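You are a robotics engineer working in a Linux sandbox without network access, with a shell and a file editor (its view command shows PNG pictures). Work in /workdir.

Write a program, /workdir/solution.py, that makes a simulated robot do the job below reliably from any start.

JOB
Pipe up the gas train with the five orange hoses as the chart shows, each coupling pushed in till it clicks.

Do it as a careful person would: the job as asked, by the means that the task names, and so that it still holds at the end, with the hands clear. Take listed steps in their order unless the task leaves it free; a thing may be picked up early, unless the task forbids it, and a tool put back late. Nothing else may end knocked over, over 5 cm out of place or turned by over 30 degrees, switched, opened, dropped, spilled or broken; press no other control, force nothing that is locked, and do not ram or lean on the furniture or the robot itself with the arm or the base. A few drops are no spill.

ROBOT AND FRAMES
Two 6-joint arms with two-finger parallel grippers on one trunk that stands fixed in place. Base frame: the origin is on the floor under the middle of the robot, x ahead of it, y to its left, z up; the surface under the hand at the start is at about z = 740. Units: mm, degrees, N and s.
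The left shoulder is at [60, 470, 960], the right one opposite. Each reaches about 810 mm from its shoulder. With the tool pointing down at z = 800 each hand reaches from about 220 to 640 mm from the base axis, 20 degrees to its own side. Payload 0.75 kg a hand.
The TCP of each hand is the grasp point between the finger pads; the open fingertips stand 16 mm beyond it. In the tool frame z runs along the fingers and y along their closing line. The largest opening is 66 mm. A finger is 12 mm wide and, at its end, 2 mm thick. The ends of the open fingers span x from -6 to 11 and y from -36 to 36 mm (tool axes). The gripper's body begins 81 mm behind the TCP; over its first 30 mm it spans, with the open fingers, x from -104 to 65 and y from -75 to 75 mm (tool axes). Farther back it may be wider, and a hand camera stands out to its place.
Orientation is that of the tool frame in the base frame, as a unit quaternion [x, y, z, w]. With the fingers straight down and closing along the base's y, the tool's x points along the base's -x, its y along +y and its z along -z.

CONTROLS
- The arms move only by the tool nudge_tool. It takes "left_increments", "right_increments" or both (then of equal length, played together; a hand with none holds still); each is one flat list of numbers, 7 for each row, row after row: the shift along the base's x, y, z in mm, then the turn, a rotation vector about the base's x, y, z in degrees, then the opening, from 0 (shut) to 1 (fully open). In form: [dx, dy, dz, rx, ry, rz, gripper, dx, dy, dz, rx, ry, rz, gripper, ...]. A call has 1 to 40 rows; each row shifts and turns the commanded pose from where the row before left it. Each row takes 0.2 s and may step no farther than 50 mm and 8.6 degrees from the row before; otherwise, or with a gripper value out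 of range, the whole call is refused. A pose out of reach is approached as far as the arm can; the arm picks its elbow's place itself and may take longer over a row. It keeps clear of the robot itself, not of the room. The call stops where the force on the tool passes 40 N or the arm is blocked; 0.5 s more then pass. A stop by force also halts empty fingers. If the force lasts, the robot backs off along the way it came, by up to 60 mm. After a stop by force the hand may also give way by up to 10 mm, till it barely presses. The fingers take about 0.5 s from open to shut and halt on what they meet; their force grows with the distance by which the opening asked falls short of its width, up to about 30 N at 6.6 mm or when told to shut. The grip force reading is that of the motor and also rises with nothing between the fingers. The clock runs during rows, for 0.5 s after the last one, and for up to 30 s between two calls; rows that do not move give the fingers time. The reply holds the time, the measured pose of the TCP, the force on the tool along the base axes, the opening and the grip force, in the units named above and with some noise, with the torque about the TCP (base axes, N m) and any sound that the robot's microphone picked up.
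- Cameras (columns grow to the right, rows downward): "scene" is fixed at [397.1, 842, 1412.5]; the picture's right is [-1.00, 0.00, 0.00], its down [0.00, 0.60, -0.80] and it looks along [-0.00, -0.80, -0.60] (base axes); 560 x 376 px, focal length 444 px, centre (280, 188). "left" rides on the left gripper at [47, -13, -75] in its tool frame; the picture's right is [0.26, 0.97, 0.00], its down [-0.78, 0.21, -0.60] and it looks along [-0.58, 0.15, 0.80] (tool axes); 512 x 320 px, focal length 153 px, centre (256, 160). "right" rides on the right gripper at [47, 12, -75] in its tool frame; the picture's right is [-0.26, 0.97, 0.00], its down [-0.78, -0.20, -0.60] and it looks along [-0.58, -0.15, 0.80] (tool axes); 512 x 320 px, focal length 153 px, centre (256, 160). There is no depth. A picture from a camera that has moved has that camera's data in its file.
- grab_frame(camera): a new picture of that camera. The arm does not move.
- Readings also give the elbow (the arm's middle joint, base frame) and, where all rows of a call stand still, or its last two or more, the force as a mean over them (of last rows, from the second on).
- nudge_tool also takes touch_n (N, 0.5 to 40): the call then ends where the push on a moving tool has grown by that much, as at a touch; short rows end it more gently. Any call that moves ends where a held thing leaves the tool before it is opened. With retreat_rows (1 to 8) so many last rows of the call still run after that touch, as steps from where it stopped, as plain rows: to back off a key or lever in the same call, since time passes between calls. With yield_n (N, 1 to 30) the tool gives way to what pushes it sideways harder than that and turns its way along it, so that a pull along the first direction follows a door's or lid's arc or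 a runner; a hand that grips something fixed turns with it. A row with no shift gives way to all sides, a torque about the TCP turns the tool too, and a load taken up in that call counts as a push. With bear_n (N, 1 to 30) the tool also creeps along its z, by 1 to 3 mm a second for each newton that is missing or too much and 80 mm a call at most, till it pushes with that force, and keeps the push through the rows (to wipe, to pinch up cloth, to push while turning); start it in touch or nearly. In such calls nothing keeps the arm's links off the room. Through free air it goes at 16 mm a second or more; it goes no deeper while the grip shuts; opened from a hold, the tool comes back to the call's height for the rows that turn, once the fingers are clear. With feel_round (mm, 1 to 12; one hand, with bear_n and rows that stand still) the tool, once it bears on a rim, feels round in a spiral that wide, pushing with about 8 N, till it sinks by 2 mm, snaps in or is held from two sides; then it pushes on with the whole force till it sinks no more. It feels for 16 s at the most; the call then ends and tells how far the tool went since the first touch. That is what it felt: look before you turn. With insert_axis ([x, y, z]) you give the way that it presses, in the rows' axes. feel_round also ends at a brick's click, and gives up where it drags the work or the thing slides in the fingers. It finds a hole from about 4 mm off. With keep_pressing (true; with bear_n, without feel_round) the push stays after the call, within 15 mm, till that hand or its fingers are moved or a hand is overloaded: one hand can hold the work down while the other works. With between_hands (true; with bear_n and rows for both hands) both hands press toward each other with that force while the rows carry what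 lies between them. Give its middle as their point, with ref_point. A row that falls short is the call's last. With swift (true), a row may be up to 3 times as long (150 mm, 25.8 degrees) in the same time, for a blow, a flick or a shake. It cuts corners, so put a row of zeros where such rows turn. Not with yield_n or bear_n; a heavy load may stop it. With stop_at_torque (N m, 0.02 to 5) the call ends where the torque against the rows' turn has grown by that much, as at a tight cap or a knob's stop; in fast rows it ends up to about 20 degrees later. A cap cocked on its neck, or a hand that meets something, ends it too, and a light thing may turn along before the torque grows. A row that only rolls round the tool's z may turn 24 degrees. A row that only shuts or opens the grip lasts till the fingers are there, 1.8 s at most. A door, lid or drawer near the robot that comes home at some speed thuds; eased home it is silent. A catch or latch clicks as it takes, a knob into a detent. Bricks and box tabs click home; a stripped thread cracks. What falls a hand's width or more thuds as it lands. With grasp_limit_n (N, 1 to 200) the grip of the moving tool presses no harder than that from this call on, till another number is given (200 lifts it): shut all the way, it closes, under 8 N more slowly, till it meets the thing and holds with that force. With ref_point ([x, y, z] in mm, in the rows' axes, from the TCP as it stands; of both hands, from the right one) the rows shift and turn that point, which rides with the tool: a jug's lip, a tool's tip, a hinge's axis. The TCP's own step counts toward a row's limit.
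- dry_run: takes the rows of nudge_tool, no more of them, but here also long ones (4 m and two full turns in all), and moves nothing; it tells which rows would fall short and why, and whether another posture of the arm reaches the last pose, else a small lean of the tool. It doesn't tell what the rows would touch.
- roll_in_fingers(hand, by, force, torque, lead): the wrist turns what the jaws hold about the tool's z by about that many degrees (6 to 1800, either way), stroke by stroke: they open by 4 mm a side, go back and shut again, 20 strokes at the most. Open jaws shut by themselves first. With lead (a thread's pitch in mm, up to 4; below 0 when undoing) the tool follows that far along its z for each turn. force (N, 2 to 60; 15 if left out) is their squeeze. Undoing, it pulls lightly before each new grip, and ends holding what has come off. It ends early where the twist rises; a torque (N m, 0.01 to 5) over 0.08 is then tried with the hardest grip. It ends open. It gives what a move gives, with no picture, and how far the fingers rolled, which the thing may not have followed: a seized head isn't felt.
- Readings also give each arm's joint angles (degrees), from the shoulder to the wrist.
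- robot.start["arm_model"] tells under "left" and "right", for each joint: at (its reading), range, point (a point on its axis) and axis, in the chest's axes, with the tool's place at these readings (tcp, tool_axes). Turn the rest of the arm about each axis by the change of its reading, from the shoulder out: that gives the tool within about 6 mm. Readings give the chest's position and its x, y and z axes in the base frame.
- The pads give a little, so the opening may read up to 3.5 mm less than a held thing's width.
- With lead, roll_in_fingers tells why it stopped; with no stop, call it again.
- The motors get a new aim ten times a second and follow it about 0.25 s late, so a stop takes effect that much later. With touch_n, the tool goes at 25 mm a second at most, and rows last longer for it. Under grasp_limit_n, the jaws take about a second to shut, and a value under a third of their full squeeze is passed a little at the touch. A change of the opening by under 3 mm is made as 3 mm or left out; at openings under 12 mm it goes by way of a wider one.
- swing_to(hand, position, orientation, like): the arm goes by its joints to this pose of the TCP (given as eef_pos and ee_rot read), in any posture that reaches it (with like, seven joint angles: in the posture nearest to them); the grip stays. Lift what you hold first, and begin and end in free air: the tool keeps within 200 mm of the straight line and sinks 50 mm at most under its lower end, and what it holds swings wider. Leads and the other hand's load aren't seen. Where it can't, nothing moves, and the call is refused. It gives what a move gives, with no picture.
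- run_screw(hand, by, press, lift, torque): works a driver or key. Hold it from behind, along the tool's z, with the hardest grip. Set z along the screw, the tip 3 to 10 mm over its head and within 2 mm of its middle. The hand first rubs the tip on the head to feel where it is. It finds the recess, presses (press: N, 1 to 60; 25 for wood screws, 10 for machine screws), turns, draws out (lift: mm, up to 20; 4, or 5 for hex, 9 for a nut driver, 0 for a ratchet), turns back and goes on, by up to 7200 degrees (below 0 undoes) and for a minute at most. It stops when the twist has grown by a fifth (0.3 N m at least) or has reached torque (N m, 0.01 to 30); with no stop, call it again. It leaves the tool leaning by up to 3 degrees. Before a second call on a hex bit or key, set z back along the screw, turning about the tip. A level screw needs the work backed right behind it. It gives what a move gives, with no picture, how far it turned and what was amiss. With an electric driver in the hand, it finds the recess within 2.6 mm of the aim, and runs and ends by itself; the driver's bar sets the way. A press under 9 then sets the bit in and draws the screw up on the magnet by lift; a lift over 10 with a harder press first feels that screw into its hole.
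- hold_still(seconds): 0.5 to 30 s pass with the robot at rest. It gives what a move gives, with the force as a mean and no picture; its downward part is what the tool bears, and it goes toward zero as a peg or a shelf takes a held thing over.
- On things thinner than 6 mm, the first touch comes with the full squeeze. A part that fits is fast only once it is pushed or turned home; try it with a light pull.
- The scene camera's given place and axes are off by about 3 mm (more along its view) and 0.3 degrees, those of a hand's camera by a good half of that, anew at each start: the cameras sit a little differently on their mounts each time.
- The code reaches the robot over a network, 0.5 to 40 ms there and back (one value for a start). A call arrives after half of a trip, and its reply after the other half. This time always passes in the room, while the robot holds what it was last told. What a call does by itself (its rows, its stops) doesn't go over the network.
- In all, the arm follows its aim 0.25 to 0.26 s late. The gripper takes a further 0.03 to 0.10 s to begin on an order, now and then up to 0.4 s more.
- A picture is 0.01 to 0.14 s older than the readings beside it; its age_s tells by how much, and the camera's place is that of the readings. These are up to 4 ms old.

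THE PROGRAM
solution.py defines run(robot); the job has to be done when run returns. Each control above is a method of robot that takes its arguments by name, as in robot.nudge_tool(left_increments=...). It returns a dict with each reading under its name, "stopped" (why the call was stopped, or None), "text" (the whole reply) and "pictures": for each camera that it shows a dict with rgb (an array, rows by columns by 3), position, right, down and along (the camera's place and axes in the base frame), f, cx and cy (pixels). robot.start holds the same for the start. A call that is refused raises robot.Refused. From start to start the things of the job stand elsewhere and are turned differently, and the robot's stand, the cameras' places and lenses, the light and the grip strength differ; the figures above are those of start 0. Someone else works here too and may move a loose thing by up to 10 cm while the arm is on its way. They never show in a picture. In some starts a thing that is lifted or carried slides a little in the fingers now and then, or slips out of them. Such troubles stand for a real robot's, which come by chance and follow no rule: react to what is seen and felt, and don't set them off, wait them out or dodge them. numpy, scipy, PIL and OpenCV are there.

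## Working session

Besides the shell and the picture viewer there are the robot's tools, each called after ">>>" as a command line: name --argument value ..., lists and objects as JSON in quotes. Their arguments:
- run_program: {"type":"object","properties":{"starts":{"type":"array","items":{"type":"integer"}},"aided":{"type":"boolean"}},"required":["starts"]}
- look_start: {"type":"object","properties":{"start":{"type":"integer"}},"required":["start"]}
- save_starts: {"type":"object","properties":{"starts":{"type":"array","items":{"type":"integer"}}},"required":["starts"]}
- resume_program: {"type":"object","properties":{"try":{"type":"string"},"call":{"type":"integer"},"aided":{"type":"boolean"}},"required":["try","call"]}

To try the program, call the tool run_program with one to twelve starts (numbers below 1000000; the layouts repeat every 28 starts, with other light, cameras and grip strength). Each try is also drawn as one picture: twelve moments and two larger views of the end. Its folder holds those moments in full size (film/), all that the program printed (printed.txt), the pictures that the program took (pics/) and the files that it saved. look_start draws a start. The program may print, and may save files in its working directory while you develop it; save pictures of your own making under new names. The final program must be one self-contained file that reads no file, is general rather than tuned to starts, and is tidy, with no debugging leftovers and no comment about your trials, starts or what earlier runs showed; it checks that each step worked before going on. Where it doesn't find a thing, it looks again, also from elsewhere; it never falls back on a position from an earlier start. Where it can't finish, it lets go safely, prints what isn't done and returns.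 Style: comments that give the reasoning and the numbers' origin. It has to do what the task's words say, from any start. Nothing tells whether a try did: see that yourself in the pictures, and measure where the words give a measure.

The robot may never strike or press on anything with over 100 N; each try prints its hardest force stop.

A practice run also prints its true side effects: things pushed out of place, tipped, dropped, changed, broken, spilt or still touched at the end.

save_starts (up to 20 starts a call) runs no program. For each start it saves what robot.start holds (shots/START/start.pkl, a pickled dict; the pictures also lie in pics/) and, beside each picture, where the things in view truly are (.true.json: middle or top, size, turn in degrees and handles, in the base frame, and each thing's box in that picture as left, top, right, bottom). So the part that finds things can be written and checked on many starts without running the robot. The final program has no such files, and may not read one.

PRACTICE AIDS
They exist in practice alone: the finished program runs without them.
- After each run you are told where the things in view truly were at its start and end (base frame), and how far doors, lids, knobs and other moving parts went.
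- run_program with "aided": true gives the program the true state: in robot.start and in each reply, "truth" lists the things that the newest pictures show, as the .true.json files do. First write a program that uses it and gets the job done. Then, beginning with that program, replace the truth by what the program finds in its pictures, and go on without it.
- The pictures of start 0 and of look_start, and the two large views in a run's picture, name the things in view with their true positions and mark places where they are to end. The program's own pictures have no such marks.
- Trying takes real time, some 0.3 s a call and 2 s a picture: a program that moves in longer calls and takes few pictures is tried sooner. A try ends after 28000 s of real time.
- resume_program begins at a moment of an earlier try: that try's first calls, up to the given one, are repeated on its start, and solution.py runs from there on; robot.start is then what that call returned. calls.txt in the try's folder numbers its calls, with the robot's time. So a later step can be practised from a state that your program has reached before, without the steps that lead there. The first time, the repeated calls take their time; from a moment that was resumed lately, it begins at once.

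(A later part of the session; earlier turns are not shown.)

View /workdir/tmp/a.png

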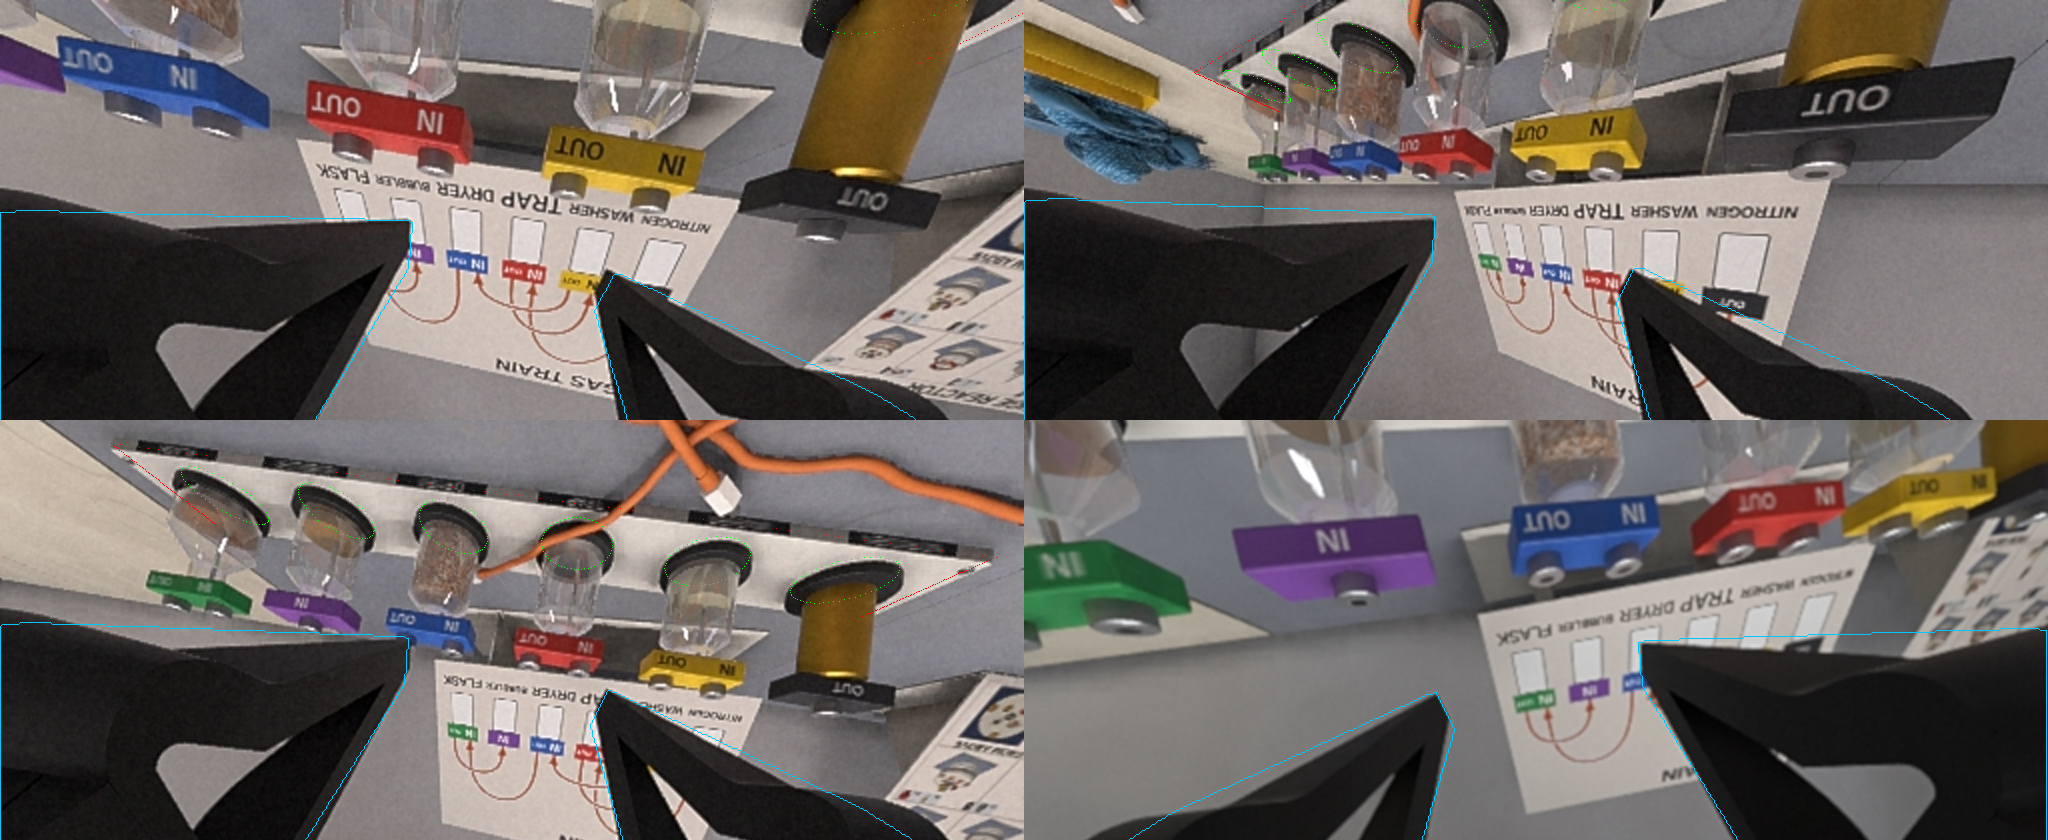

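```bash
cd /workdir && ls -la . src dev tmp | head -120 && cat src/a_kin.py
```

```text
.:
total 64
drwxr-xr-x  9 agent agent  4096 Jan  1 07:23 .
drwxr-xr-x 22 root  root   4096 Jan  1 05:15 ..
drwxr-xr-x  2 agent agent  4096 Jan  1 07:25 dev
drwxr-xr-x  2 agent agent  4096 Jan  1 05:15 pics
drwxr-xr-x 18 agent agent  4096 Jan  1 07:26 runs
drwxr-xr-x 30 agent agent  4096 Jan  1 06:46 shots
-rw-r--r--  1 agent agent 25942 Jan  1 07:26 solution.py
drwxr-xr-x  2 agent agent  4096 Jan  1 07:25 src
drwxr-xr-x  3 agent agent  4096 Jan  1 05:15 start0
drwxr-xr-x  2 agent agent  4096 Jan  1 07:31 tmp

dev:
total 56
drwxr-xr-x 2 agent agent  4096 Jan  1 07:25 .
drwxr-xr-x 9 agent agent  4096 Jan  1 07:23 ..
-rw-r--r-- 1 agent agent  5607 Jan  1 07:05 base.py
-rw-r--r-- 1 agent agent  1130 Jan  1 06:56 e2.py
-rw-r--r-- 1 agent agent   737 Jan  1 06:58 e3.py
-rw-r--r-- 1 agent agent   760 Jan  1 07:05 e4.py
-rw-r--r-- 1 agent agent  1008 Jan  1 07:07 e5.py
-rw-r--r-- 1 agent agent  1046 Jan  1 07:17 e6.py
-rw-r--r-- 1 agent agent  2735 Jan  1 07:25 e7.py
-rw-r--r-- 1 agent agent  1105 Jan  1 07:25 tap.py
-rw-r--r-- 1 agent agent 10577 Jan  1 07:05 vis0.py

src:
total 44
drwxr-xr-x 2 agent agent  4096 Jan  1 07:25 .
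drwxr-xr-x 9 agent agent  4096 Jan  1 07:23 ..
-rw-r--r-- 1 agent agent  4459 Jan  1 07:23 a_kin.py
-rw-r--r-- 1 agent agent 19368 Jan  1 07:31 b_see.py
-rw-r--r-- 1 agent agent  4473 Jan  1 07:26 c_arm.py

tmp:
total 1151164
drwxr-xr-x 2 agent agent       4096 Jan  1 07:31 .
drwxr-xr-x 9 agent agent       4096 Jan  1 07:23 ..
-rw-r--r-- 1 agent agent    2000905 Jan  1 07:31 a.png
-rw-r--r-- 1 agent agent    2293273 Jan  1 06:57 b.png
-rw-r--r-- 1 agent agent     276233 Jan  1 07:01 b1.png
-rw-r--r-- 1 agent agent     378232 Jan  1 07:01 b2.png
-rw-r--r-- 1 agent agent    2808755 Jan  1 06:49 c.png
-rw-r--r-- 1 agent agent       1525 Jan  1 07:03 cal.py
-rw-r--r-- 1 agent agent       1835 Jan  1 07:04 cal2.py
-rw-r--r-- 1 agent agent       1298 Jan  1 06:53 camerr.py
-rw-r--r-- 1 agent agent    2960667 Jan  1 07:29 f_013_start0.png
-rw-r--r-- 1 agent agent    3105738 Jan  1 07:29 f_013_start13.png
-rw-r--r-- 1 agent agent    2840931 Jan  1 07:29 f_013_start22.png
-rw-r--r-- 1 agent agent    3089286 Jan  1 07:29 f_013_start8.png
-rw-r--r-- 1 agent agent       1701 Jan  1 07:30 fing.py
-rw-r--r-- 1 agent agent     107400 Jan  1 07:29 fits.pkl
-rw-r--r-- 1 agent agent       1788 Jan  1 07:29 fits.py
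-rw-r--r-- 1 agent agent       2031 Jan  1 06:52 geo.py
-rw-r--r-- 1 agent agent       1645 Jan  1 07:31 kal.py
-rw-r--r-- 1 agent agent 1158836605 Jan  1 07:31 keep.pkl
-rw-r--r-- 1 agent agent       1397 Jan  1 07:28 lead.py
-rw-r--r-- 1 agent agent        453 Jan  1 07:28 lead2.py
-rw-r--r-- 1 agent agent       1138 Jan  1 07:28 lib.py
-rw-r--r-- 1 agent agent       2232 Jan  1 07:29 model.py
-rw-r--r-- 1 agent agent        590 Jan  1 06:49 mont.py
-rw-r--r-- 1 agent agent        992 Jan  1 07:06 stiff.py
-rw-r--r-- 1 agent agent        270 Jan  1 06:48 up.py
"""Pipe up the gas train: five hoses, ten push-in couplings.

Units are mm, N and radians (degrees where a name or a call says so). "World" is the base frame
as pinned to the rack by the hand cameras; "read" poses are those that the motors report.
"""
import cv2
import numpy as np
from scipy.spatial.transform import Rotation

UP = np.array([0., 0., 1.])
DEG = np.pi / 180
norm = np.linalg.norm


def unit(v):
    return v / np.maximum(norm(v, axis=-1, keepdims=True), 1e-9)


def turn(rotvec):
    return Rotation.from_rotvec(rotvec).as_matrix()


def turn_of(matrix):
    return Rotation.from_matrix(matrix).as_rotvec()


def heading(azimuth):
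    return np.array([np.cos(azimuth), np.sin(azimuth), 0.])


def about(axis, angle):
    """Rotation matrices about the y (1) or z (2) axis, for any array of angles."""
    i, j = (axis + 1) % 3, (axis + 2) % 3
    m = np.zeros(np.shape(angle) + (3, 3))
    m[..., axis, axis] = 1
    m[..., i, i] = m[..., j, j] = np.cos(angle)
    m[..., j, i] = np.sin(angle)
    m[..., i, j] = -m[..., j, i]
    return m


def pointing(azimuth, pitch):
    """Tool axes with the fingers raised by pitch from straight down, toward the azimuth."""
    return about(2, azimuth) @ about(1, np.pi - pitch)


# ---------------------------------------------------------------- kinematics

# Link lengths and joint ranges (less a margin) as robot.start["arm_model"] gives them.
SHOULDER = {"left": np.array([60., 470., 960.]), "right": np.array([60., -470., 960.])}
UPPER_ARM, CRANK, FOREARM, HAND = np.hypot(60, 300), np.arctan2(60, 300), 300., 199.8
JOINT_LOW = np.array([-170, -100, 6, -170, -100, -170]) * DEG
JOINT_HIGH = np.array([170, 66, 172, 170, 120, 170]) * DEG
JOINT_SIGN = {"left": np.array([-1, 1, 1, -1, 1, -1]), "right": np.ones(6)}
LEVER = np.array([500., 500., 400., 130., 200., 40.])  # mm at the TCP for a radian of each joint


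def chain(side, q):
    """Elbow, wrist, TCP, tool axes and the six joint axes, for joint angles of shape (..., 6)."""
    q = np.moveaxis(np.asarray(q), -1, 0)
    waist = about(2, q[0])
    elbow = SHOULDER[side] + (waist @ about(1, q[1] + CRANK))[..., 2] * UPPER_ARM
    fore = waist @ about(1, q[1] + q[2])
    wrist = elbow + fore[..., 2] * FOREARM
    rolled = fore @ about(2, q[3])
    tool = rolled @ about(1, q[4]) @ about(2, q[5])
    axes = [waist[..., 2], waist[..., 1], waist[..., 1], fore[..., 2], rolled[..., 1], tool[..., 2]]
    return elbow, wrist, wrist + tool[..., 2] * HAND, tool, axes


def forward(side, q):
    return chain(side, q)[2:4]


def jacobian(side, q, point=None):
    """Shift of a point on the tool (the TCP if none) and the tool's turn, for each joint."""
    elbow, wrist, tcp, _, axes = chain(side, q)
    pivots = np.array([SHOULDER[side], SHOULDER[side], elbow, wrist, wrist, wrist])
    axes = np.array(axes)
    return np.c_[np.cross(axes, (tcp if point is None else point) - pivots), axes].T


def inverse(side, tcp, tool):
    """All joint solutions within range, elbow up: the wrist may be flipped either way."""
    reach = tcp - tool[:, 2] * HAND - SHOULDER[side]
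    span = norm(reach)
    if not 120 < span < UPPER_ARM + FOREARM - 6:
        return []
    waist, lean = np.arctan2(reach[1], reach[0]), np.arctan2(np.hypot(*reach[:2]), reach[2])
    upper = lean - np.arccos((UPPER_ARM**2 + span**2 - FOREARM**2) / (2 * UPPER_ARM * span))
    fore = lean + np.arccos((FOREARM**2 + span**2 - UPPER_ARM**2) / (2 * FOREARM * span))
    m = (about(2, waist) @ about(1, fore)).T @ tool
    found = [np.array([waist, upper - CRANK, fore - upper + CRANK, np.arctan2(s * m[1, 2], s * m[0, 2]),
                       s * np.arccos(np.clip(m[2, 2], -1, 1)), np.arctan2(s * m[2, 1], -s * m[2, 0])])
             for s in (1, -1)]
    return [q for q in found if (q > JOINT_LOW).all() and (q < JOINT_HIGH).all()]


def follow(side, q, tcp, tool, stiffness=8.):
    """Joint angles near q for a pose near it. Damped, so that a stretched-out wrist does not
    spin for a small turn; the position counts for more than the orientation."""
    start, weight = q, np.array([1, 1, 1, 60, 60, 60.])
    for _ in range(4):
        at, axes = forward(side, q)
        miss = np.r_[tcp - at, turn_of(tool @ axes.T)] * weight
        jac = jacobian(side, q) * weight[:, None]
        step = np.linalg.solve(jac.T @ jac + stiffness**2 * np.eye(6), jac.T @ miss + stiffness**2 * (start - q))
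        q = np.clip(q + step, JOINT_LOW, JOINT_HIGH)
    return q
```

```bash
cd /workdir && cat src/b_see.py
```

```text
# ---------------------------------------------------------------- the things of the job

# The rack, measured in the pictures. Its frame: y along the row of vessels, x away from the
# robot, origin on the floor under its middle.
TABLE, SOCKET_TOP, PITCH = 740., 866., 115.
HEAD_HALF, HEAD_BEVEL = np.array([16., 37., 9.1]), 2.5
RING_RADIUS, RING_HEIGHT, BORE_RADIUS = 9.35, 10., 3.5
VESSELS = ["NITROGEN", "WASHER", "TRAP", "DRYER", "BUBBLER", "FLASK"]  # from +y to -y
# Hue, its tolerance and the least saturation of each vessel's head; the first is black.
HEAD_COLOURS = [None, (49, 10, .55), (358, 11, .45), (218, 16, .5), (275, 22, .35), (138, 28, .35)]
HEADS = np.array([[0, (2.5 - k) * PITCH, SOCKET_TOP - RING_HEIGHT - HEAD_HALF[2]] for k in range(6)])
PORTS = {f"{VESSELS[k]} {name}": np.array([0, HEADS[k, 1] + offset, SOCKET_TOP])
         for k, pairs in enumerate([[("OUT", 0)]] + [[("IN", 22), ("OUT", -22)]] * 3
                                   + [[("IN", 0)], [("IN", 22), ("OUT", -22)]])
         for name, offset in pairs}

# A coupling. Its frame: origin in the middle of the white hex nut, z toward the stem's tip.
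NUT_HALF, NUT_CORNER, NUT_FLAT = 10.9, 8.08, 7.
STEM_RADIUS, TIP = 3.3, 24.2
SLEEVE_LENGTH, SLEEVE_RADII, HOSE_RADIUS, HOSE_LENGTH = 11., (4.65, 4.02), 3.5, 320.


# ---------------------------------------------------------------- pictures

def ramp(x, width):
    """A soft step from 0 to 1 around x = 0."""
    return np.clip(x / width + .5, 0, 1).astype(np.float32)


class View:
    """A picture with its camera's place (eye) and axes (right, down, along as columns)."""

    def __init__(self, picture):
        self.image = picture["rgb"].astype(np.float32)
        self.size = np.array(self.image.shape[1::-1])
        self.focal, self.centre = picture["f"], np.array([picture["cx"], picture["cy"]])
        self.eye = np.array(picture["position"], float)
        self.axes = Rotation.from_matrix(np.c_[picture["right"], picture["down"], picture["along"]]).as_matrix()
        self.clear = np.ones(self.size[::-1], np.float32)  # where no finger is in the way
        smooth = cv2.GaussianBlur(self.image, (0, 0), .7) / 255
        hue, self.saturation, self.value = cv2.split(cv2.cvtColor(smooth, cv2.COLOR_RGB2HSV))
        self.orange = ramp(11 - abs(hue - 19), 3) * ramp(self.saturation - .45, .12) * (self.value > .08)
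        self.heads = [ramp(.3 - self.value, .06) * ramp(.35 - self.saturation, .1)]
        for centre, spread, least in HEAD_COLOURS[1:]:
            self.heads.append(ramp(spread - abs((hue - centre + 180) % 360 - 180), 4)
                              * ramp(self.saturation - least, .12) * (self.value > .06))

    def depth(self, points):
        return (points - self.eye) @ self.axes[:, 2]

    def project(self, points):
        local = (points - self.eye) @ self.axes
        return local[..., :2] / np.maximum(local[..., 2:], 1) * self.focal + self.centre

    def sees(self, points, border=3):
        pixels = self.project(points)
        return ((self.depth(points) > 15) & (pixels > border).all(-1) & (pixels < self.size - border).all(-1)
                & (sample(self.clear, pixels) > .5))

    def ray(self, pixels):
        flat = (np.asarray(pixels) - self.centre) / self.focal
        return unit(np.concatenate([flat, np.ones_like(flat[..., :1])], -1) @ self.axes.T)


def sample(image, pixels):
    """Image values at pixels of any shape (..., 2); zero outside the picture."""
    flat = (pixels.reshape(-1, 2) - .5).astype(np.float32)
    count = len(flat)
    flat = np.resize(flat, (count // 1024 + 1, 1024, 2))
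    values = cv2.remap(image, flat, None, cv2.INTER_LINEAR)
    return values.reshape((-1,) + image.shape[2:])[:count].reshape(pixels.shape[:-1] + image.shape[2:])


class Outline:
    """Points on a model's visible edges, each with its tangent, outward direction and kind."""

    def __init__(self):
        self.parts = []

    def add(self, points, tangent, outward, kind, shown=True):
        points = np.atleast_2d(points)
        columns = [np.broadcast_to(c, (len(points), 3)) for c in (points, tangent, outward)]
        table = np.column_stack(columns + [np.full(len(points), kind)])
        self.parts.append(table[np.broadcast_to(shown, len(points))])

    def arrays(self):
        table = np.vstack(self.parts)
        return table[:, :3], table[:, 3:6], table[:, 6:9], table[:, 9].astype(int)


def fit_edges(views, model, origin, axes, pivot, prior, schedule, x=np.zeros(6)):
    """Shift and turn (about pivot) a model till its outline lies on the pictures' edges.

    Each outline point weighs all edges within reach of it, the nearer and stronger the more; the
    schedule narrows reach and tolerance (pixels) step by step. prior is the covariance of the six
    numbers sought. Returns them, their information matrix and each kind's share of found edges.
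    """
    hold = np.linalg.inv(prior)
    for reach, tolerance in schedule:
        spin = turn(x[3:])
        at, frame = pivot + x[:3] + spin @ (origin - pivot), spin @ axes
        rows = [edge_candidates(view, model, at, frame, pivot + x[:3], reach, tolerance > 2) for view in views]
        jac, offsets, strength, kinds = [np.concatenate(column) for column in zip(*rows)]
        step = np.zeros(6)
        for _ in range(6):
            weight = strength * np.exp(-.5 * ((offsets - (jac @ step)[:, None]) / tolerance)**2)
            total = weight.sum(1)
            target = (weight * offsets).sum(1) / (total + 1e-9)
            trust = total / (total + .15) / (3 * tolerance**2)  # neighbouring points err alike
            information = jac.T @ (jac * trust[:, None])
            step = np.linalg.solve(information + hold, jac.T @ (trust * target) - hold @ x)
        x = x + step
    return x, information, kinds, np.minimum(total, 1)


def edge_candidates(view, model, origin, axes, pivot, reach, coarse):
    """For each outline point: how it moves across its edge with the model, and the places and
    strengths of the picture's edges on the line across."""
    points, tangents, outward, kinds = model.outline((view.eye - origin) @ axes, coarse)
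    points = origin + points @ axes.T
    shown = view.sees(points)
    points, tangents, outward, kinds = points[shown], tangents[shown] @ axes.T, outward[shown] @ axes.T, kinds[shown]
    pixels = view.project(points)
    along = unit(view.project(points + .1 * tangents) - pixels)
    across = along[:, ::-1] * [-1, 1]
    across *= np.sign(((view.project(points + .1 * outward) - pixels) * across).sum(1))[:, None]
    offsets = np.arange(-reach - 2, reach + 2.1, .5)
    line = pixels[:, None] + offsets[:, None] * across[:, None]
    colour = sum(sample(view.image, line + s * along[:, None]) for s in (-.8, 0, .8)) / 3
    change = colour[:, 5:-3] - colour[:, 3:-5]
    contrast = norm(change, axis=2) / (colour[:, 4:-4].mean(2) + 25)
    before, after = np.roll(contrast, 1, 1), np.roll(contrast, -1, 1)
    peak = (contrast >= before) & (contrast > after)
    peak[:, [0, -1]] = False
    places = offsets[4:-4] + peak * .25 * (after - before) / np.maximum(2 * contrast - before - after, 1e-6)
    strength = peak * model.likely(view, kinds, line, change.sum(2)) * contrast**2 / (contrast**2 + .13**2)
    normal = across @ view.axes[:, :2].T - np.outer((across * (pixels - view.centre)).sum(1) / view.focal, view.axes[:, 2])
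    normal *= (view.focal / view.depth(points))[:, None]
    return np.c_[normal, np.cross(points - pivot, normal)], places, strength, kinds


class RackModel:
    """The heads' outlines (kinds 0 to 5, by head) and the socket rings."""
    RING_FOOT, BORE, RING = 10, 20, 21  # a ring's foot lies on head number kind - RING_FOOT

    def __init__(self, plugged=()):
        self.plugged = plugged

    def outline(self, eye, coarse):
        edges, inner = Outline(), HEAD_HALF - HEAD_BEVEL
        for k, centre in enumerate(HEADS):
            seen_from = eye - centre
            for axis, count in enumerate((5, 14, 4)):
                i, j = (axis + 1) % 3, (axis + 2) % 3
                for si, sj in ((1, 1), (1, -1), (-1, 1), (-1, -1)):
                    if (seen_from[i] * si > HEAD_HALF[i]) == (seen_from[j] * sj > HEAD_HALF[j]):
                        continue  # an edge is on the outline where just one of its faces shows
                    p = np.zeros((count, 3))
                    p[:, axis] = np.linspace(-1, 1, count) * (HEAD_HALF[axis] - 3.5)
                    p[:, i], p[:, j] = si * inner[i], sj * inner[j]
                    out = unit(np.cross(np.eye(3)[axis], p - seen_from))
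                    out *= np.sign(out[:, i] * si + out[:, j] * sj)[:, None]
                    edges.add(centre + p + out * HEAD_BEVEL, np.eye(3)[axis], out, k)
        angles = np.arange(16) * np.pi / 8
        radial = np.c_[np.cos(angles), np.sin(angles), 0 * angles]
        tangent = np.cross(UP, radial)
        for name, centre in ({} if coarse else PORTS).items():
            seen_from = eye - centre
            toward = unit(seen_from * [1, 1, 0])
            front, free = radial @ toward, name not in self.plugged
            edges.add(centre + radial * BORE_RADIUS, tangent, radial, self.BORE, free and seen_from[2] > .2 * norm(seen_from))
            edges.add(centre + radial * RING_RADIUS - UP * RING_HEIGHT, tangent, radial,
                      self.RING_FOOT + VESSELS.index(name.split()[0]), (front > .2) & (seen_from[2] > 0))
            edges.add(centre + radial * (RING_RADIUS - .3) - UP * .3, tangent, radial, self.RING,
                      (front < -.1) & (free and seen_from[2] > 0))
            sine = min(RING_RADIUS / norm(seen_from[:2]), 1)
            for s in (1, -1):
                out = s * np.cross(UP, toward) * np.sqrt(1 - sine**2) + toward * sine
                edges.add(centre + out * RING_RADIUS - np.outer([.25, .45, .65, .85], UP) * RING_HEIGHT, UP, out, self.RING)
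        arrays = edges.arrays()
        shown = ~self.hidden(eye, arrays[0])
        return [a[shown] for a in arrays]

    @staticmethod
    def hidden(eye, points):
        """Which points have a head or a ring between them and the eye."""
        sight = eye - points
        sight[abs(sight) < 1e-6] = 1e-6
        near, far = [(HEADS[:, None] + s * (HEAD_HALF - 1) - points) / sight for s in (-1, 1)]
        enter, leave = np.minimum(near, far).max(2), np.maximum(near, far).min(2)
        by_head = ((leave > enter) & (enter > 0) & (enter < 1)).any(0)
        off = points[:, :2] - np.array(list(PORTS.values()))[:, None, :2]
        length = (sight[:, :2]**2).sum(1)
        nearest = -(off * sight[:, :2]).sum(2) / length
        half = np.sqrt(np.maximum((RING_RADIUS + .7)**2 - ((off + nearest[..., None] * sight[:, :2])**2).sum(2), 0) / length)
        low, high = np.sort([(z - points[:, 2]) / sight[:, 2] for z in (SOCKET_TOP - RING_HEIGHT, SOCKET_TOP + .7)], 0)
        enter, leave = np.maximum(nearest - half, low), np.minimum(nearest + half, high)
        return by_head | ((leave > enter) & (enter > 0) & (norm(off, axis=2) > RING_RADIUS + 1)).any(0)

    def likely(self, view, kinds, line, brightening):
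        """A head's edge has its colour on one side only; a bore is darker than its rim."""
        colour = np.zeros(line.shape[:2])
        for k, mask in enumerate(view.heads):
            rows = (kinds == k) | (kinds == self.RING_FOOT + k)
            colour[rows] = sample(mask, line[rows])
        inside, outside, kinds = colour[:, :-8], colour[:, 8:], kinds[:, None]
        return np.select([kinds < self.RING_FOOT, kinds < self.BORE, kinds == self.BORE],
                         [inside * (1 - outside), outside * (1 - inside), brightening > 0], 1.)


def head_points():
    """Points on the top and front of each head, shape (6, n, 3)."""
    top = [[x, y, HEAD_HALF[2]] for x in (-12, 12) for y in (-32, -16, 0, 16, 32)]
    front = [[-HEAD_HALF[0], y, 0] for y in (-32, 0, 32)]
    return HEADS[:, None] + np.array(top + front)


def find_rack(views):
    """The rack's origin and axes that put the most heads on their colours, and how many per view.

    The chart's labels have the same colours but not the heads' spacing. The masks are widened by
    the 12 mm or so that an uncalibrated hand camera errs by.
    """
    step, best = 4., (-1,)
    xs, ys = np.arange(300, 801, step), np.arange(-750, 751, step)
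    grid = np.stack(np.broadcast_arrays(xs[:, None], ys, SOCKET_TOP - RING_HEIGHT - 3), -1)
    maps = np.zeros((5,) + grid.shape[:2], np.float32)
    for view in views:
        pixels, shown = view.project(grid), view.sees(grid)
        for k in range(5):
            mask = sample(view.heads[k + 1], pixels) * shown
            inside = cv2.blur(mask, (17, 9))
            maps[k] += cv2.GaussianBlur(np.clip(inside - 1.3 * cv2.blur(mask, (41, 33)), 0, .4), (0, 0), 2) / .4
    for yaw in np.arange(-30, 31, 1.5) * DEG:
        total = 0
        for k in range(5):
            dx, dy = about(2, yaw)[:2, 1] * HEADS[k + 1, 1] / step
            total = total + np.sqrt(cv2.warpAffine(maps[k], np.array([[1, 0, -dy], [0, 1, -dx]]), maps[k].shape[::-1]))
        i, j = np.unravel_index(total.argmax(), total.shape)
        best = max(best, (total[i, j], xs[i], ys[j], yaw))
    return np.array([best[1], best[2], 0.]), about(2, best[3]), best[0]


def rough_turn(view, origin, axes):
    """The turn of the rack about the camera, up to 9 degrees a way, that best puts the coloured
    heads on their colours and the gaps between them off these."""
    heads = origin + head_points()[1:] @ axes.T
    around = origin + (HEADS[1:, None] + [[0, 52, 0], [0, -52, 0], [32, 0, 14], [-30, 0, -12]]) @ axes.T
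    masks = [cv2.GaussianBlur(mask, (0, 0), 2) for mask in view.heads[1:]]
    best = np.zeros(3)
    for span, step in ((9, 1.5), (1, .5)):
        ticks = np.arange(-span, span + .1, step) * DEG
        turns = best + np.stack(np.meshgrid(ticks, ticks, ticks), -1).reshape(-1, 3)
        spins, score = turn(turns).transpose(0, 2, 1), -(norm(turns, axis=1) / (15 * DEG))**2
        for mask, on, off in zip(masks, heads, around):
            for points, weight in ((on, 1), (off, -.5)):
                score += weight * sample(mask, view.project(view.eye + (points - view.eye) @ spins)).mean(1)
        best = turns[score.argmax()]
    return best


# ---------------------------------------------------------------- calibration

# One finger's hull in tool axes, y counted outward from its pad; measured from its silhouettes.
FINGER = np.array([[-6, .5, 16], [9.5, .5, 16], [9.5, 3, 16], [16, 22, -27], [20, 37, -36], [22, 38, -50],
                   [24, 36, -68], [15, 5, -68], [-20, 7, -60]])


class Calibration:
    """A Kalman filter for where the rack stands and how each arm truly sits.

    The motors' readings miss the hand by degrees, but nearly all of that is a fixed offset on each
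    joint, and the rest the camera's seat. Every picture of the rack refines these.
    State: the rack's shift and turn (6), then for each arm its joint offsets (6) and its camera's
    shift and turn in tool axes (6).
    """
    FIRST = {"left": 6, "right": 18}
    SCATTER = np.diag([.4] * 3 + [.12 * DEG] * 3)**2  # what changes from posture to posture

    def __init__(self, start):
        self.mounts = {}
        for side in self.FIRST:
            view = View(start["pictures"][side])
            tool = Rotation.from_quat(start[side + "_ee_rot"]).as_matrix()
            self.mounts[side] = (view.eye - start[side + "_eef_pos"]) @ tool, tool.T @ view.axes
        self.begin(np.zeros(3), np.eye(3))

    def begin(self, origin, axes):
        self.guess, self.state = (origin, axes), np.zeros(30)
        arm = [*np.array([.7, .5, .5, 2.5, 2.5, 2.5]) * DEG, 1.5, 1.5, 1.5, *[.2 * DEG] * 3]
        self.cov = np.diag([30, 30, 1.5, 1e-4, 1e-4, 4 * DEG] + arm + arm)**2

    def rack(self):
        return self.guess[0] + self.state[:3], about(2, self.state[5]) @ self.guess[1]

    def offsets(self, side):
        return self.state[self.FIRST[side]:][:6]

    def mount(self, side):
        """The camera's place and axes in tool axes."""
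        seat = self.state[self.FIRST[side] + 6:][:6]
        return self.mounts[side][0] + seat[:3], turn(seat[3:]) @ self.mounts[side][1]

    def adopt(self, view, side, q, width):
        """Note which hand took a fresh picture, at which read joint angles, and what its fingers hide."""
        tool = view.axes @ self.mounts[side][1].T
        view.side, view.q = side, follow(side, q, view.eye - tool @ self.mounts[side][0], tool, 2.)
        view.eye, view.axes = self.mount(side)
        hidden = np.zeros(view.size[::-1], np.uint8)
        for s in (1, -1):
            corners = view.project((FINGER + [0, width / 2, 0]) * [1, s, 1])
            cv2.fillConvexPoly(hidden, cv2.convexHull(corners.round().astype(np.int32)), 1)
        view.clear = 1 - hidden.astype(np.float32)
        self.place(view)

    def place(self, view):
        """Put the view's camera where the filter expects it."""
        tcp, tool = forward(view.side, view.q + self.offsets(view.side))
        eye, axes = self.mount(view.side)
        view.eye, view.axes = tcp + tool @ eye, tool @ axes

    def tool_pose(self, view):
        eye, axes = self.mount(view.side)
        tool = view.axes @ axes.T
        return view.eye - tool @ eye, tool

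    def effect(self, view):
        """How the state moves the rack as this camera sees it: shift and turn about the eye."""
        first, q = self.FIRST[view.side], view.q + self.offsets(view.side)
        effect = np.zeros((6, 30))
        effect[:, :6] = np.eye(6)
        effect[:3, 5] = np.cross(UP, view.eye - self.rack()[0])
        effect[:, first:first + 6] = -jacobian(view.side, q, view.eye)
        effect[:, first + 6:first + 12] = -np.kron(np.eye(2), forward(view.side, q)[1])
        return effect

    def update(self, view, plugged=()):
        """Fit the rack in a view, learn from it and correct the view's pose. False if not seen."""
        self.place(view)
        effect, (origin, axes) = self.effect(view), self.rack()
        expected = effect @ self.cov @ effect.T + self.SCATTER
        schedule, first = [(4, 1.5), (3, .8), (2, .5)], np.zeros(6)
        if np.trace(expected[3:, 3:]) > (1.2 * DEG)**2 or np.trace(expected[:3, :3]) > 6**2:
            first[3:] = rough_turn(view, origin, axes)
            schedule = [(14, 7), (10, 4), (8, 3)] + schedule
        else:
            schedule = [(6, 2.5)] + schedule
        x, information, kinds, found = fit_edges([view], RackModel(plugged), origin, axes, view.eye,
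                                                 expected, schedule, first)
        found = found[kinds < 6]
        hold = np.linalg.inv(expected)
        view.fit = found.mean() if len(found) else 0, len(found), x @ hold @ x
        if len(found) < 25 or found.mean() < .4 or x @ hold @ x > 40:
            return False
        gain = self.cov @ effect.T @ hold
        self.state = self.state + gain @ x
        self.cov = self.cov - gain @ (expected - np.linalg.inv(hold + information)) @ gain.T
        seen_at, seen_axes = view.eye + x[:3] + turn(x[3:]) @ (origin - view.eye), turn(x[3:]) @ axes
        origin, axes = self.rack()
        view.eye, view.axes = origin + axes @ (seen_axes.T @ (view.eye - seen_at)), axes @ seen_axes.T @ view.axes
        return True
```

```bash
cd /workdir && cat src/c_arm.py dev/e7.py dev/tap.py tmp/lib.py tmp/lead.py
```

```text
# ---------------------------------------------------------------- arm control

# The joints' servo stiffness in N m per radian, from pressing on a fixed thing.
STIFFNESS = np.array([100., 150., 160., 25., 60., 10.])
# How far each joint trails its aim when moving, to begin with; learnt from there.
FRICTION_LAG = np.array([.35, .65, .5, .3, .25, .3]) * DEG


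class Arm:
    """One arm, steered in joint space. Aims lead the joints by their friction lag."""

    def __init__(self, robot, side):
        self.robot, self.side, self.grip = robot, side, 1.
        self.lag = {1: FRICTION_LAG.copy(), -1: -FRICTION_LAG}
        self.take(robot.start)
        self.aim = self.q.copy()

    def take(self, reply):
        """Keep a reply's readings. The pose is read more finely than the joint angles."""
        side, self.reply = self.side, reply
        q = np.array(reply[side + "_joint angles"])[[0, 1, 3, 4, 5, 6]] * DEG * JOINT_SIGN[side]
        tool = Rotation.from_quat(reply[side + "_ee_rot"]).as_matrix()
        self.q = follow(side, q, np.array(reply[side + "_eef_pos"]), tool, 30.)
        self.width = reply[side + "_grip_width"]
        self.force = np.array(reply.get(side + "_mean force", reply[side + "_ft_force"]))

    def swing(self, q):
        """Go by the joints to q. This also makes the commanded pose known exactly."""
        tcp, tool = forward(self.side, q)
        like = np.insert(q * JOINT_SIGN[self.side] / DEG, 2, 0)
        self.take(self.robot.swing_to(hand=self.side, position=tcp.tolist(), like=like.tolist(),
                                      orientation=Rotation.from_matrix(tool).as_quat().tolist()))
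        self.aim = np.array(self.q if self.reply["stopped"] else q)

    def send(self, aims, grip=None, rest=1, pace=35., **options):
        """Play joint aims as rows of at most pace mm, then rest. False if the call was stopped."""
        self.grip = self.grip if grip is None else grip
        corners = np.array([self.aim, *aims])
        dense = np.vstack([corners[:1]] + [np.linspace(a, b, 3 + int(abs(b - a).max() / DEG))[1:]
                                           for a, b in zip(corners, corners[1:])])
        tcp, tool = forward(self.side, dense)
        effort = np.max([norm(np.diff(tcp, axis=0), axis=1) / pace, abs(np.diff(dense, axis=0)).max(1) / (9 * DEG),
                         norm(turn_of(tool[1:] @ tool[:-1].transpose(0, 2, 1)), axis=1) / (7 * DEG)], 0)
        effort = np.r_[0, np.cumsum(effort + 1e-6)]
        marks = np.r_[np.linspace(0, effort[-1], int(effort[-1]) + 2), [effort[-1]] * rest]
        steps = np.stack([np.interp(marks, effort, joint) for joint in dense.T], 1)
        tcp, tool = forward(self.side, steps)
        rows = np.c_[np.diff(tcp, axis=0), turn_of(tool[1:] @ tool[:-1].transpose(0, 2, 1)) / DEG,
                     np.full(len(steps) - 1, self.grip)]
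        self.heard = ""
        for first in range(0, len(rows), 40):
            part = rows[first:first + 40]
            self.take(self.robot.nudge_tool(**{self.side + "_increments": part.ravel().tolist()}, **options))
            self.heard += " ".join(line for line in self.reply["text"].splitlines() if line.startswith("heard"))
            self.aim = steps[first + len(part)]
            if self.reply["stopped"]:
                self.aim = self.q.copy()  # a stop sets the commanded pose to the measured one
                return False
        return True

    def go(self, path, grip=None, deadband=.15, **options):
        """Follow a joint path, leading each joint by its lag, and learn the lags from the result."""
        lead, way, last, turned = self.aim - self.q, np.zeros(6), self.q, self.q
        aims = []
        for q in path:
            now = np.where(abs(q - last) * LEVER > deadband, np.sign(q - last), 0)
            turned = np.where((now != 0) & (now != way), last, turned)
            way = np.where(now != 0, now, way)
            last = np.where(now != 0, q, last)
            lead = np.select([way > 0, way < 0], [self.lag[1], self.lag[-1]], lead)
            aims.append(last + lead)
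        if not self.send(aims, grip, **options):
            return False
        moved = (self.q - turned) * way * LEVER > .25
        for s, lag in self.lag.items():
            lag[:] = np.select([(way == s) & moved, way == s], [self.aim - self.q, lag + s * .1 * DEG], lag)
            np.clip(lag, s * FRICTION_LAG - 1.2 * DEG, s * FRICTION_LAG + 1.2 * DEG, out=lag)
        return True

def near(side, q, tcp, tool):
    s = inverse(side, np.array(tcp, float), tool)
    return min(s, key=lambda a: abs(a - q).sum()) if s else None
def line(arm, tcp, tool, q=None):
    q = arm.q if q is None else q
    p0, r0 = forward(arm.side, q); w = turn_of(tool @ r0.T); n = int(max(norm(tcp - p0) / 30, norm(w) / (6 * DEG))) + 1; out = []
    for f in np.arange(1, n + 1) / n:
        q = follow(arm.side, q, p0 + f * (tcp - p0), turn(f * w) @ r0); out.append(q)
    return out
def run(robot):
    arms = {s: Arm(robot, s) for s in ('left', 'right')}
    views = []
    for s, a in arms.items():
        sg = 1 if s == 'left' else -1
        a.swing(near(s, a.q, [330, sg * 230, 1080], pointing(-sg * 15 * DEG, 25 * DEG)))
        print(s, (a.aim - a.q) / DEG, a.reply['stopped'])
        views.append(View(robot.grab_frame(camera=s)['pictures'][s]))
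    o, R, sc = find_rack(views); print('rack', o, turn_of(R) / DEG, sc); note('rack', o=o, R=R)
    rng = np.random.default_rng(1)
    for s, a in arms.items():
        sg = 1 if s == 'left' else -1
        other = arms['right' if s == 'left' else 'left']
        other.go(line(other, np.array([330, -sg * 430, 1080.]), pointing(0, 0)))
        done = 0
        while done < 16:
            if done % 2: tcp = np.array([o[0] - rng.uniform(40, 70), np.clip(o[1] + rng.uniform(-310, 310), -450, 450), rng.uniform(905, 930)]); tool = pointing(-sg * rng.uniform(-25, 45) * DEG, rng.uniform(45, 65) * DEG)
            else: tcp = np.array([o[0] - rng.uniform(100, 200), np.clip(o[1] + rng.uniform(-310, 310), -450, 450), rng.uniform(905, 1000)]); tool = turn(rng.normal(0, .15, 3)) @ pointing(-sg * rng.uniform(-50, 70) * DEG, rng.uniform(10, 50) * DEG)
            if sg * tcp[1] < -100: continue
            q = near(s, a.q, tcp, tool)
            if q is None or abs(q[3]) > 2.2: continue
            path = list(np.linspace(a.q, q, 12)[1:]); P = forward(s, np.array(path))[0]
            if P[:, 2].min() < 895 or P[:, 0].max() > o[0] - 20: 
                if rng.random() < .9: continue
                a.go(line(a, np.array([330, sg * 230, 1050.]), pointing(0, .3)));continue
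            done += 1
            a.go([q]); errs = [forward(s, a.q)[0] - tcp]; note('pose', side=s, q=a.q, aim=a.aim, want=q)
            robot.grab_frame(camera=s)
            if done % 4 == 1:
                for d in (None, rng.normal(0, 3, 3), None, rng.normal(0, 1, 3), None):
                    if d is not None: tcp = tcp + d; q = follow(s, a.q, tcp, tool)
                    q0 = a.q; a.go([q]); errs.append(forward(s, a.q)[0] - tcp); note('fine', side=s, q=a.q, aim=a.aim, want=q, q0=q0)
            print(s, a.q / DEG, 'lead', ((a.aim - a.q) / DEG * 10), *errs, a.reply['stopped'] or '')


import pickle as _pk, time as _tm, traceback as _tb
np.set_printoptions(precision=1, suppress=True, linewidth=190)
LOG = []
def note(tag, **kw): LOG.append(dict(note=tag, **kw))
class Tap:
    def __init__(s, robot):
        s._r = robot; s.start = robot.start; s.Refused = robot.Refused; s.n = 0
    def __getattr__(s, name):
        f = getattr(s._r, name)
        def call(**kw):
            t = _tm.time(); r = f(**kw); s.n += 1
            keep = {k: v for k, v in r.items() if k != 'pictures'}
            if r.get('pictures'):
                keep['pictures'] = {c: {**{k: v for k, v in p.items() if k != 'rgb'}, 'png': cv2.imencode('.png', p['rgb'])[1]} for c, p in r['pictures'].items()}
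            LOG.append(dict(call=name, kw=kw, r=keep, n=s.n, real=_tm.time() - t)); s.last = r
            return r
        return call
_run = run
def run(robot):
    t = _tm.time()
    try: _run(Tap(robot))
    except Exception: print(_tb.format_exc())
    finally:
        _pk.dump(LOG, open('log.pkl', 'wb')); print('real %.0f s, in calls %.0f s' % (_tm.time() - t, sum(l.get('real', 0) for l in LOG)))
import pickle, glob, sys, os, time, json
from PIL import Image
for _f in sorted(glob.glob('/workdir/src/*.py')): exec(compile(open(_f).read(), _f, 'exec'))
np.set_printoptions(precision=2, suppress=True, linewidth=190)
def loadlog(run):
    L = pickle.load(open(glob.glob(f'/workdir/runs/{run}/**/log.pkl', recursive=True)[0], 'rb'))
    return L
def pic(entry):
    c, p = next(iter(entry['r']['pictures'].items())); p = dict(p); p['rgb'] = cv2.imdecode(p['png'], 1); return c, p
def montage(ims, cols, out):
    h = max(i.shape[0] for i in ims); w = max(i.shape[1] for i in ims); rows = (len(ims) + cols - 1) // cols
    M = np.zeros((rows * h, cols * w, 3), np.uint8)
    for k, i in enumerate(ims): M[k // cols * h:k // cols * h + i.shape[0], k % cols * w:k % cols * w + i.shape[1]] = i
    Image.fromarray(M).save(out)
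def dots(view, P, s=2, col=(0, 255, 0), im=None, r=1):
    if im is None: im = cv2.resize(view.image.astype(np.uint8), None, fx=s, fy=s, interpolation=cv2.INTER_CUBIC)
    for p in view.project(np.atleast_2d(P)) * s:
        if abs(p).max() < 5000: cv2.circle(im, (int(p[0]), int(p[1])), r, col, -1)
    return im
exec(open('/workdir/tmp/lib.py').read())
def loads(side,q):
    # gravity torque features: point masses along the arm
    e,w,t,R,ax=chain(side,q);S=SHOULDER[side];piv=[S,S,e,w,w,w]
    pts=[((S+e)/2,.8,1),((e+w)/2,.7,2),(w,.3,3),(w+R[:,2]*80,.75,5)]
    return np.array([sum(m*9.8e-3*np.cross(p-piv[j],-UP)@ax[j] for p,m,k in pts if k>=j) for j in range(6)])
D=[]
for ri,run in enumerate(['013_start0','013_start8','013_start13','013_start22']):
    prev={}
    for l in loadlog(run):
        if l.get('note') in('pose','fine'):
            s=l['side']
            if s in prev: D.append((ri,s=='left',l['note']=='pose',l['q']-prev[s],(l['aim']-l['q'])/DEG,loads(s,l['q']),l['q']))
            prev[s]=l['q']
for j in range(6):
  for grp in [None]+[(r,s) for r in range(4) for s in (0,1)]:
    rows=[d for d in D if abs(d[3][j])>.3*DEG and abs(d[6][4])>.35 and (grp is None or (d[0],d[1])==grp)]
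    s=np.sign([d[3][j] for d in rows]);t=np.array([d[5][j] for d in rows]);y=np.array([d[4][j] for d in rows]);big=np.array([abs(d[3][j])>3*DEG for d in rows])
    X=np.c_[s,t,s*abs(t),1+0*s] if j in(1,2,3,4) else np.c_[s,1+0*s]
    if grp is None: X=np.c_[X,s*big]
    elif j in (1,2): X=X[:,[1,2]]
    elif j in (3,4): X=X[:,[0,1]]
    c=np.linalg.lstsq(X,y,rcond=None)[0];
    if grp is None or j<3: print(j,grp,len(y),c.round(3),'rms %.2f'%np.std(y-X@c),'load',t.min().round(1),t.max().round(1))
```

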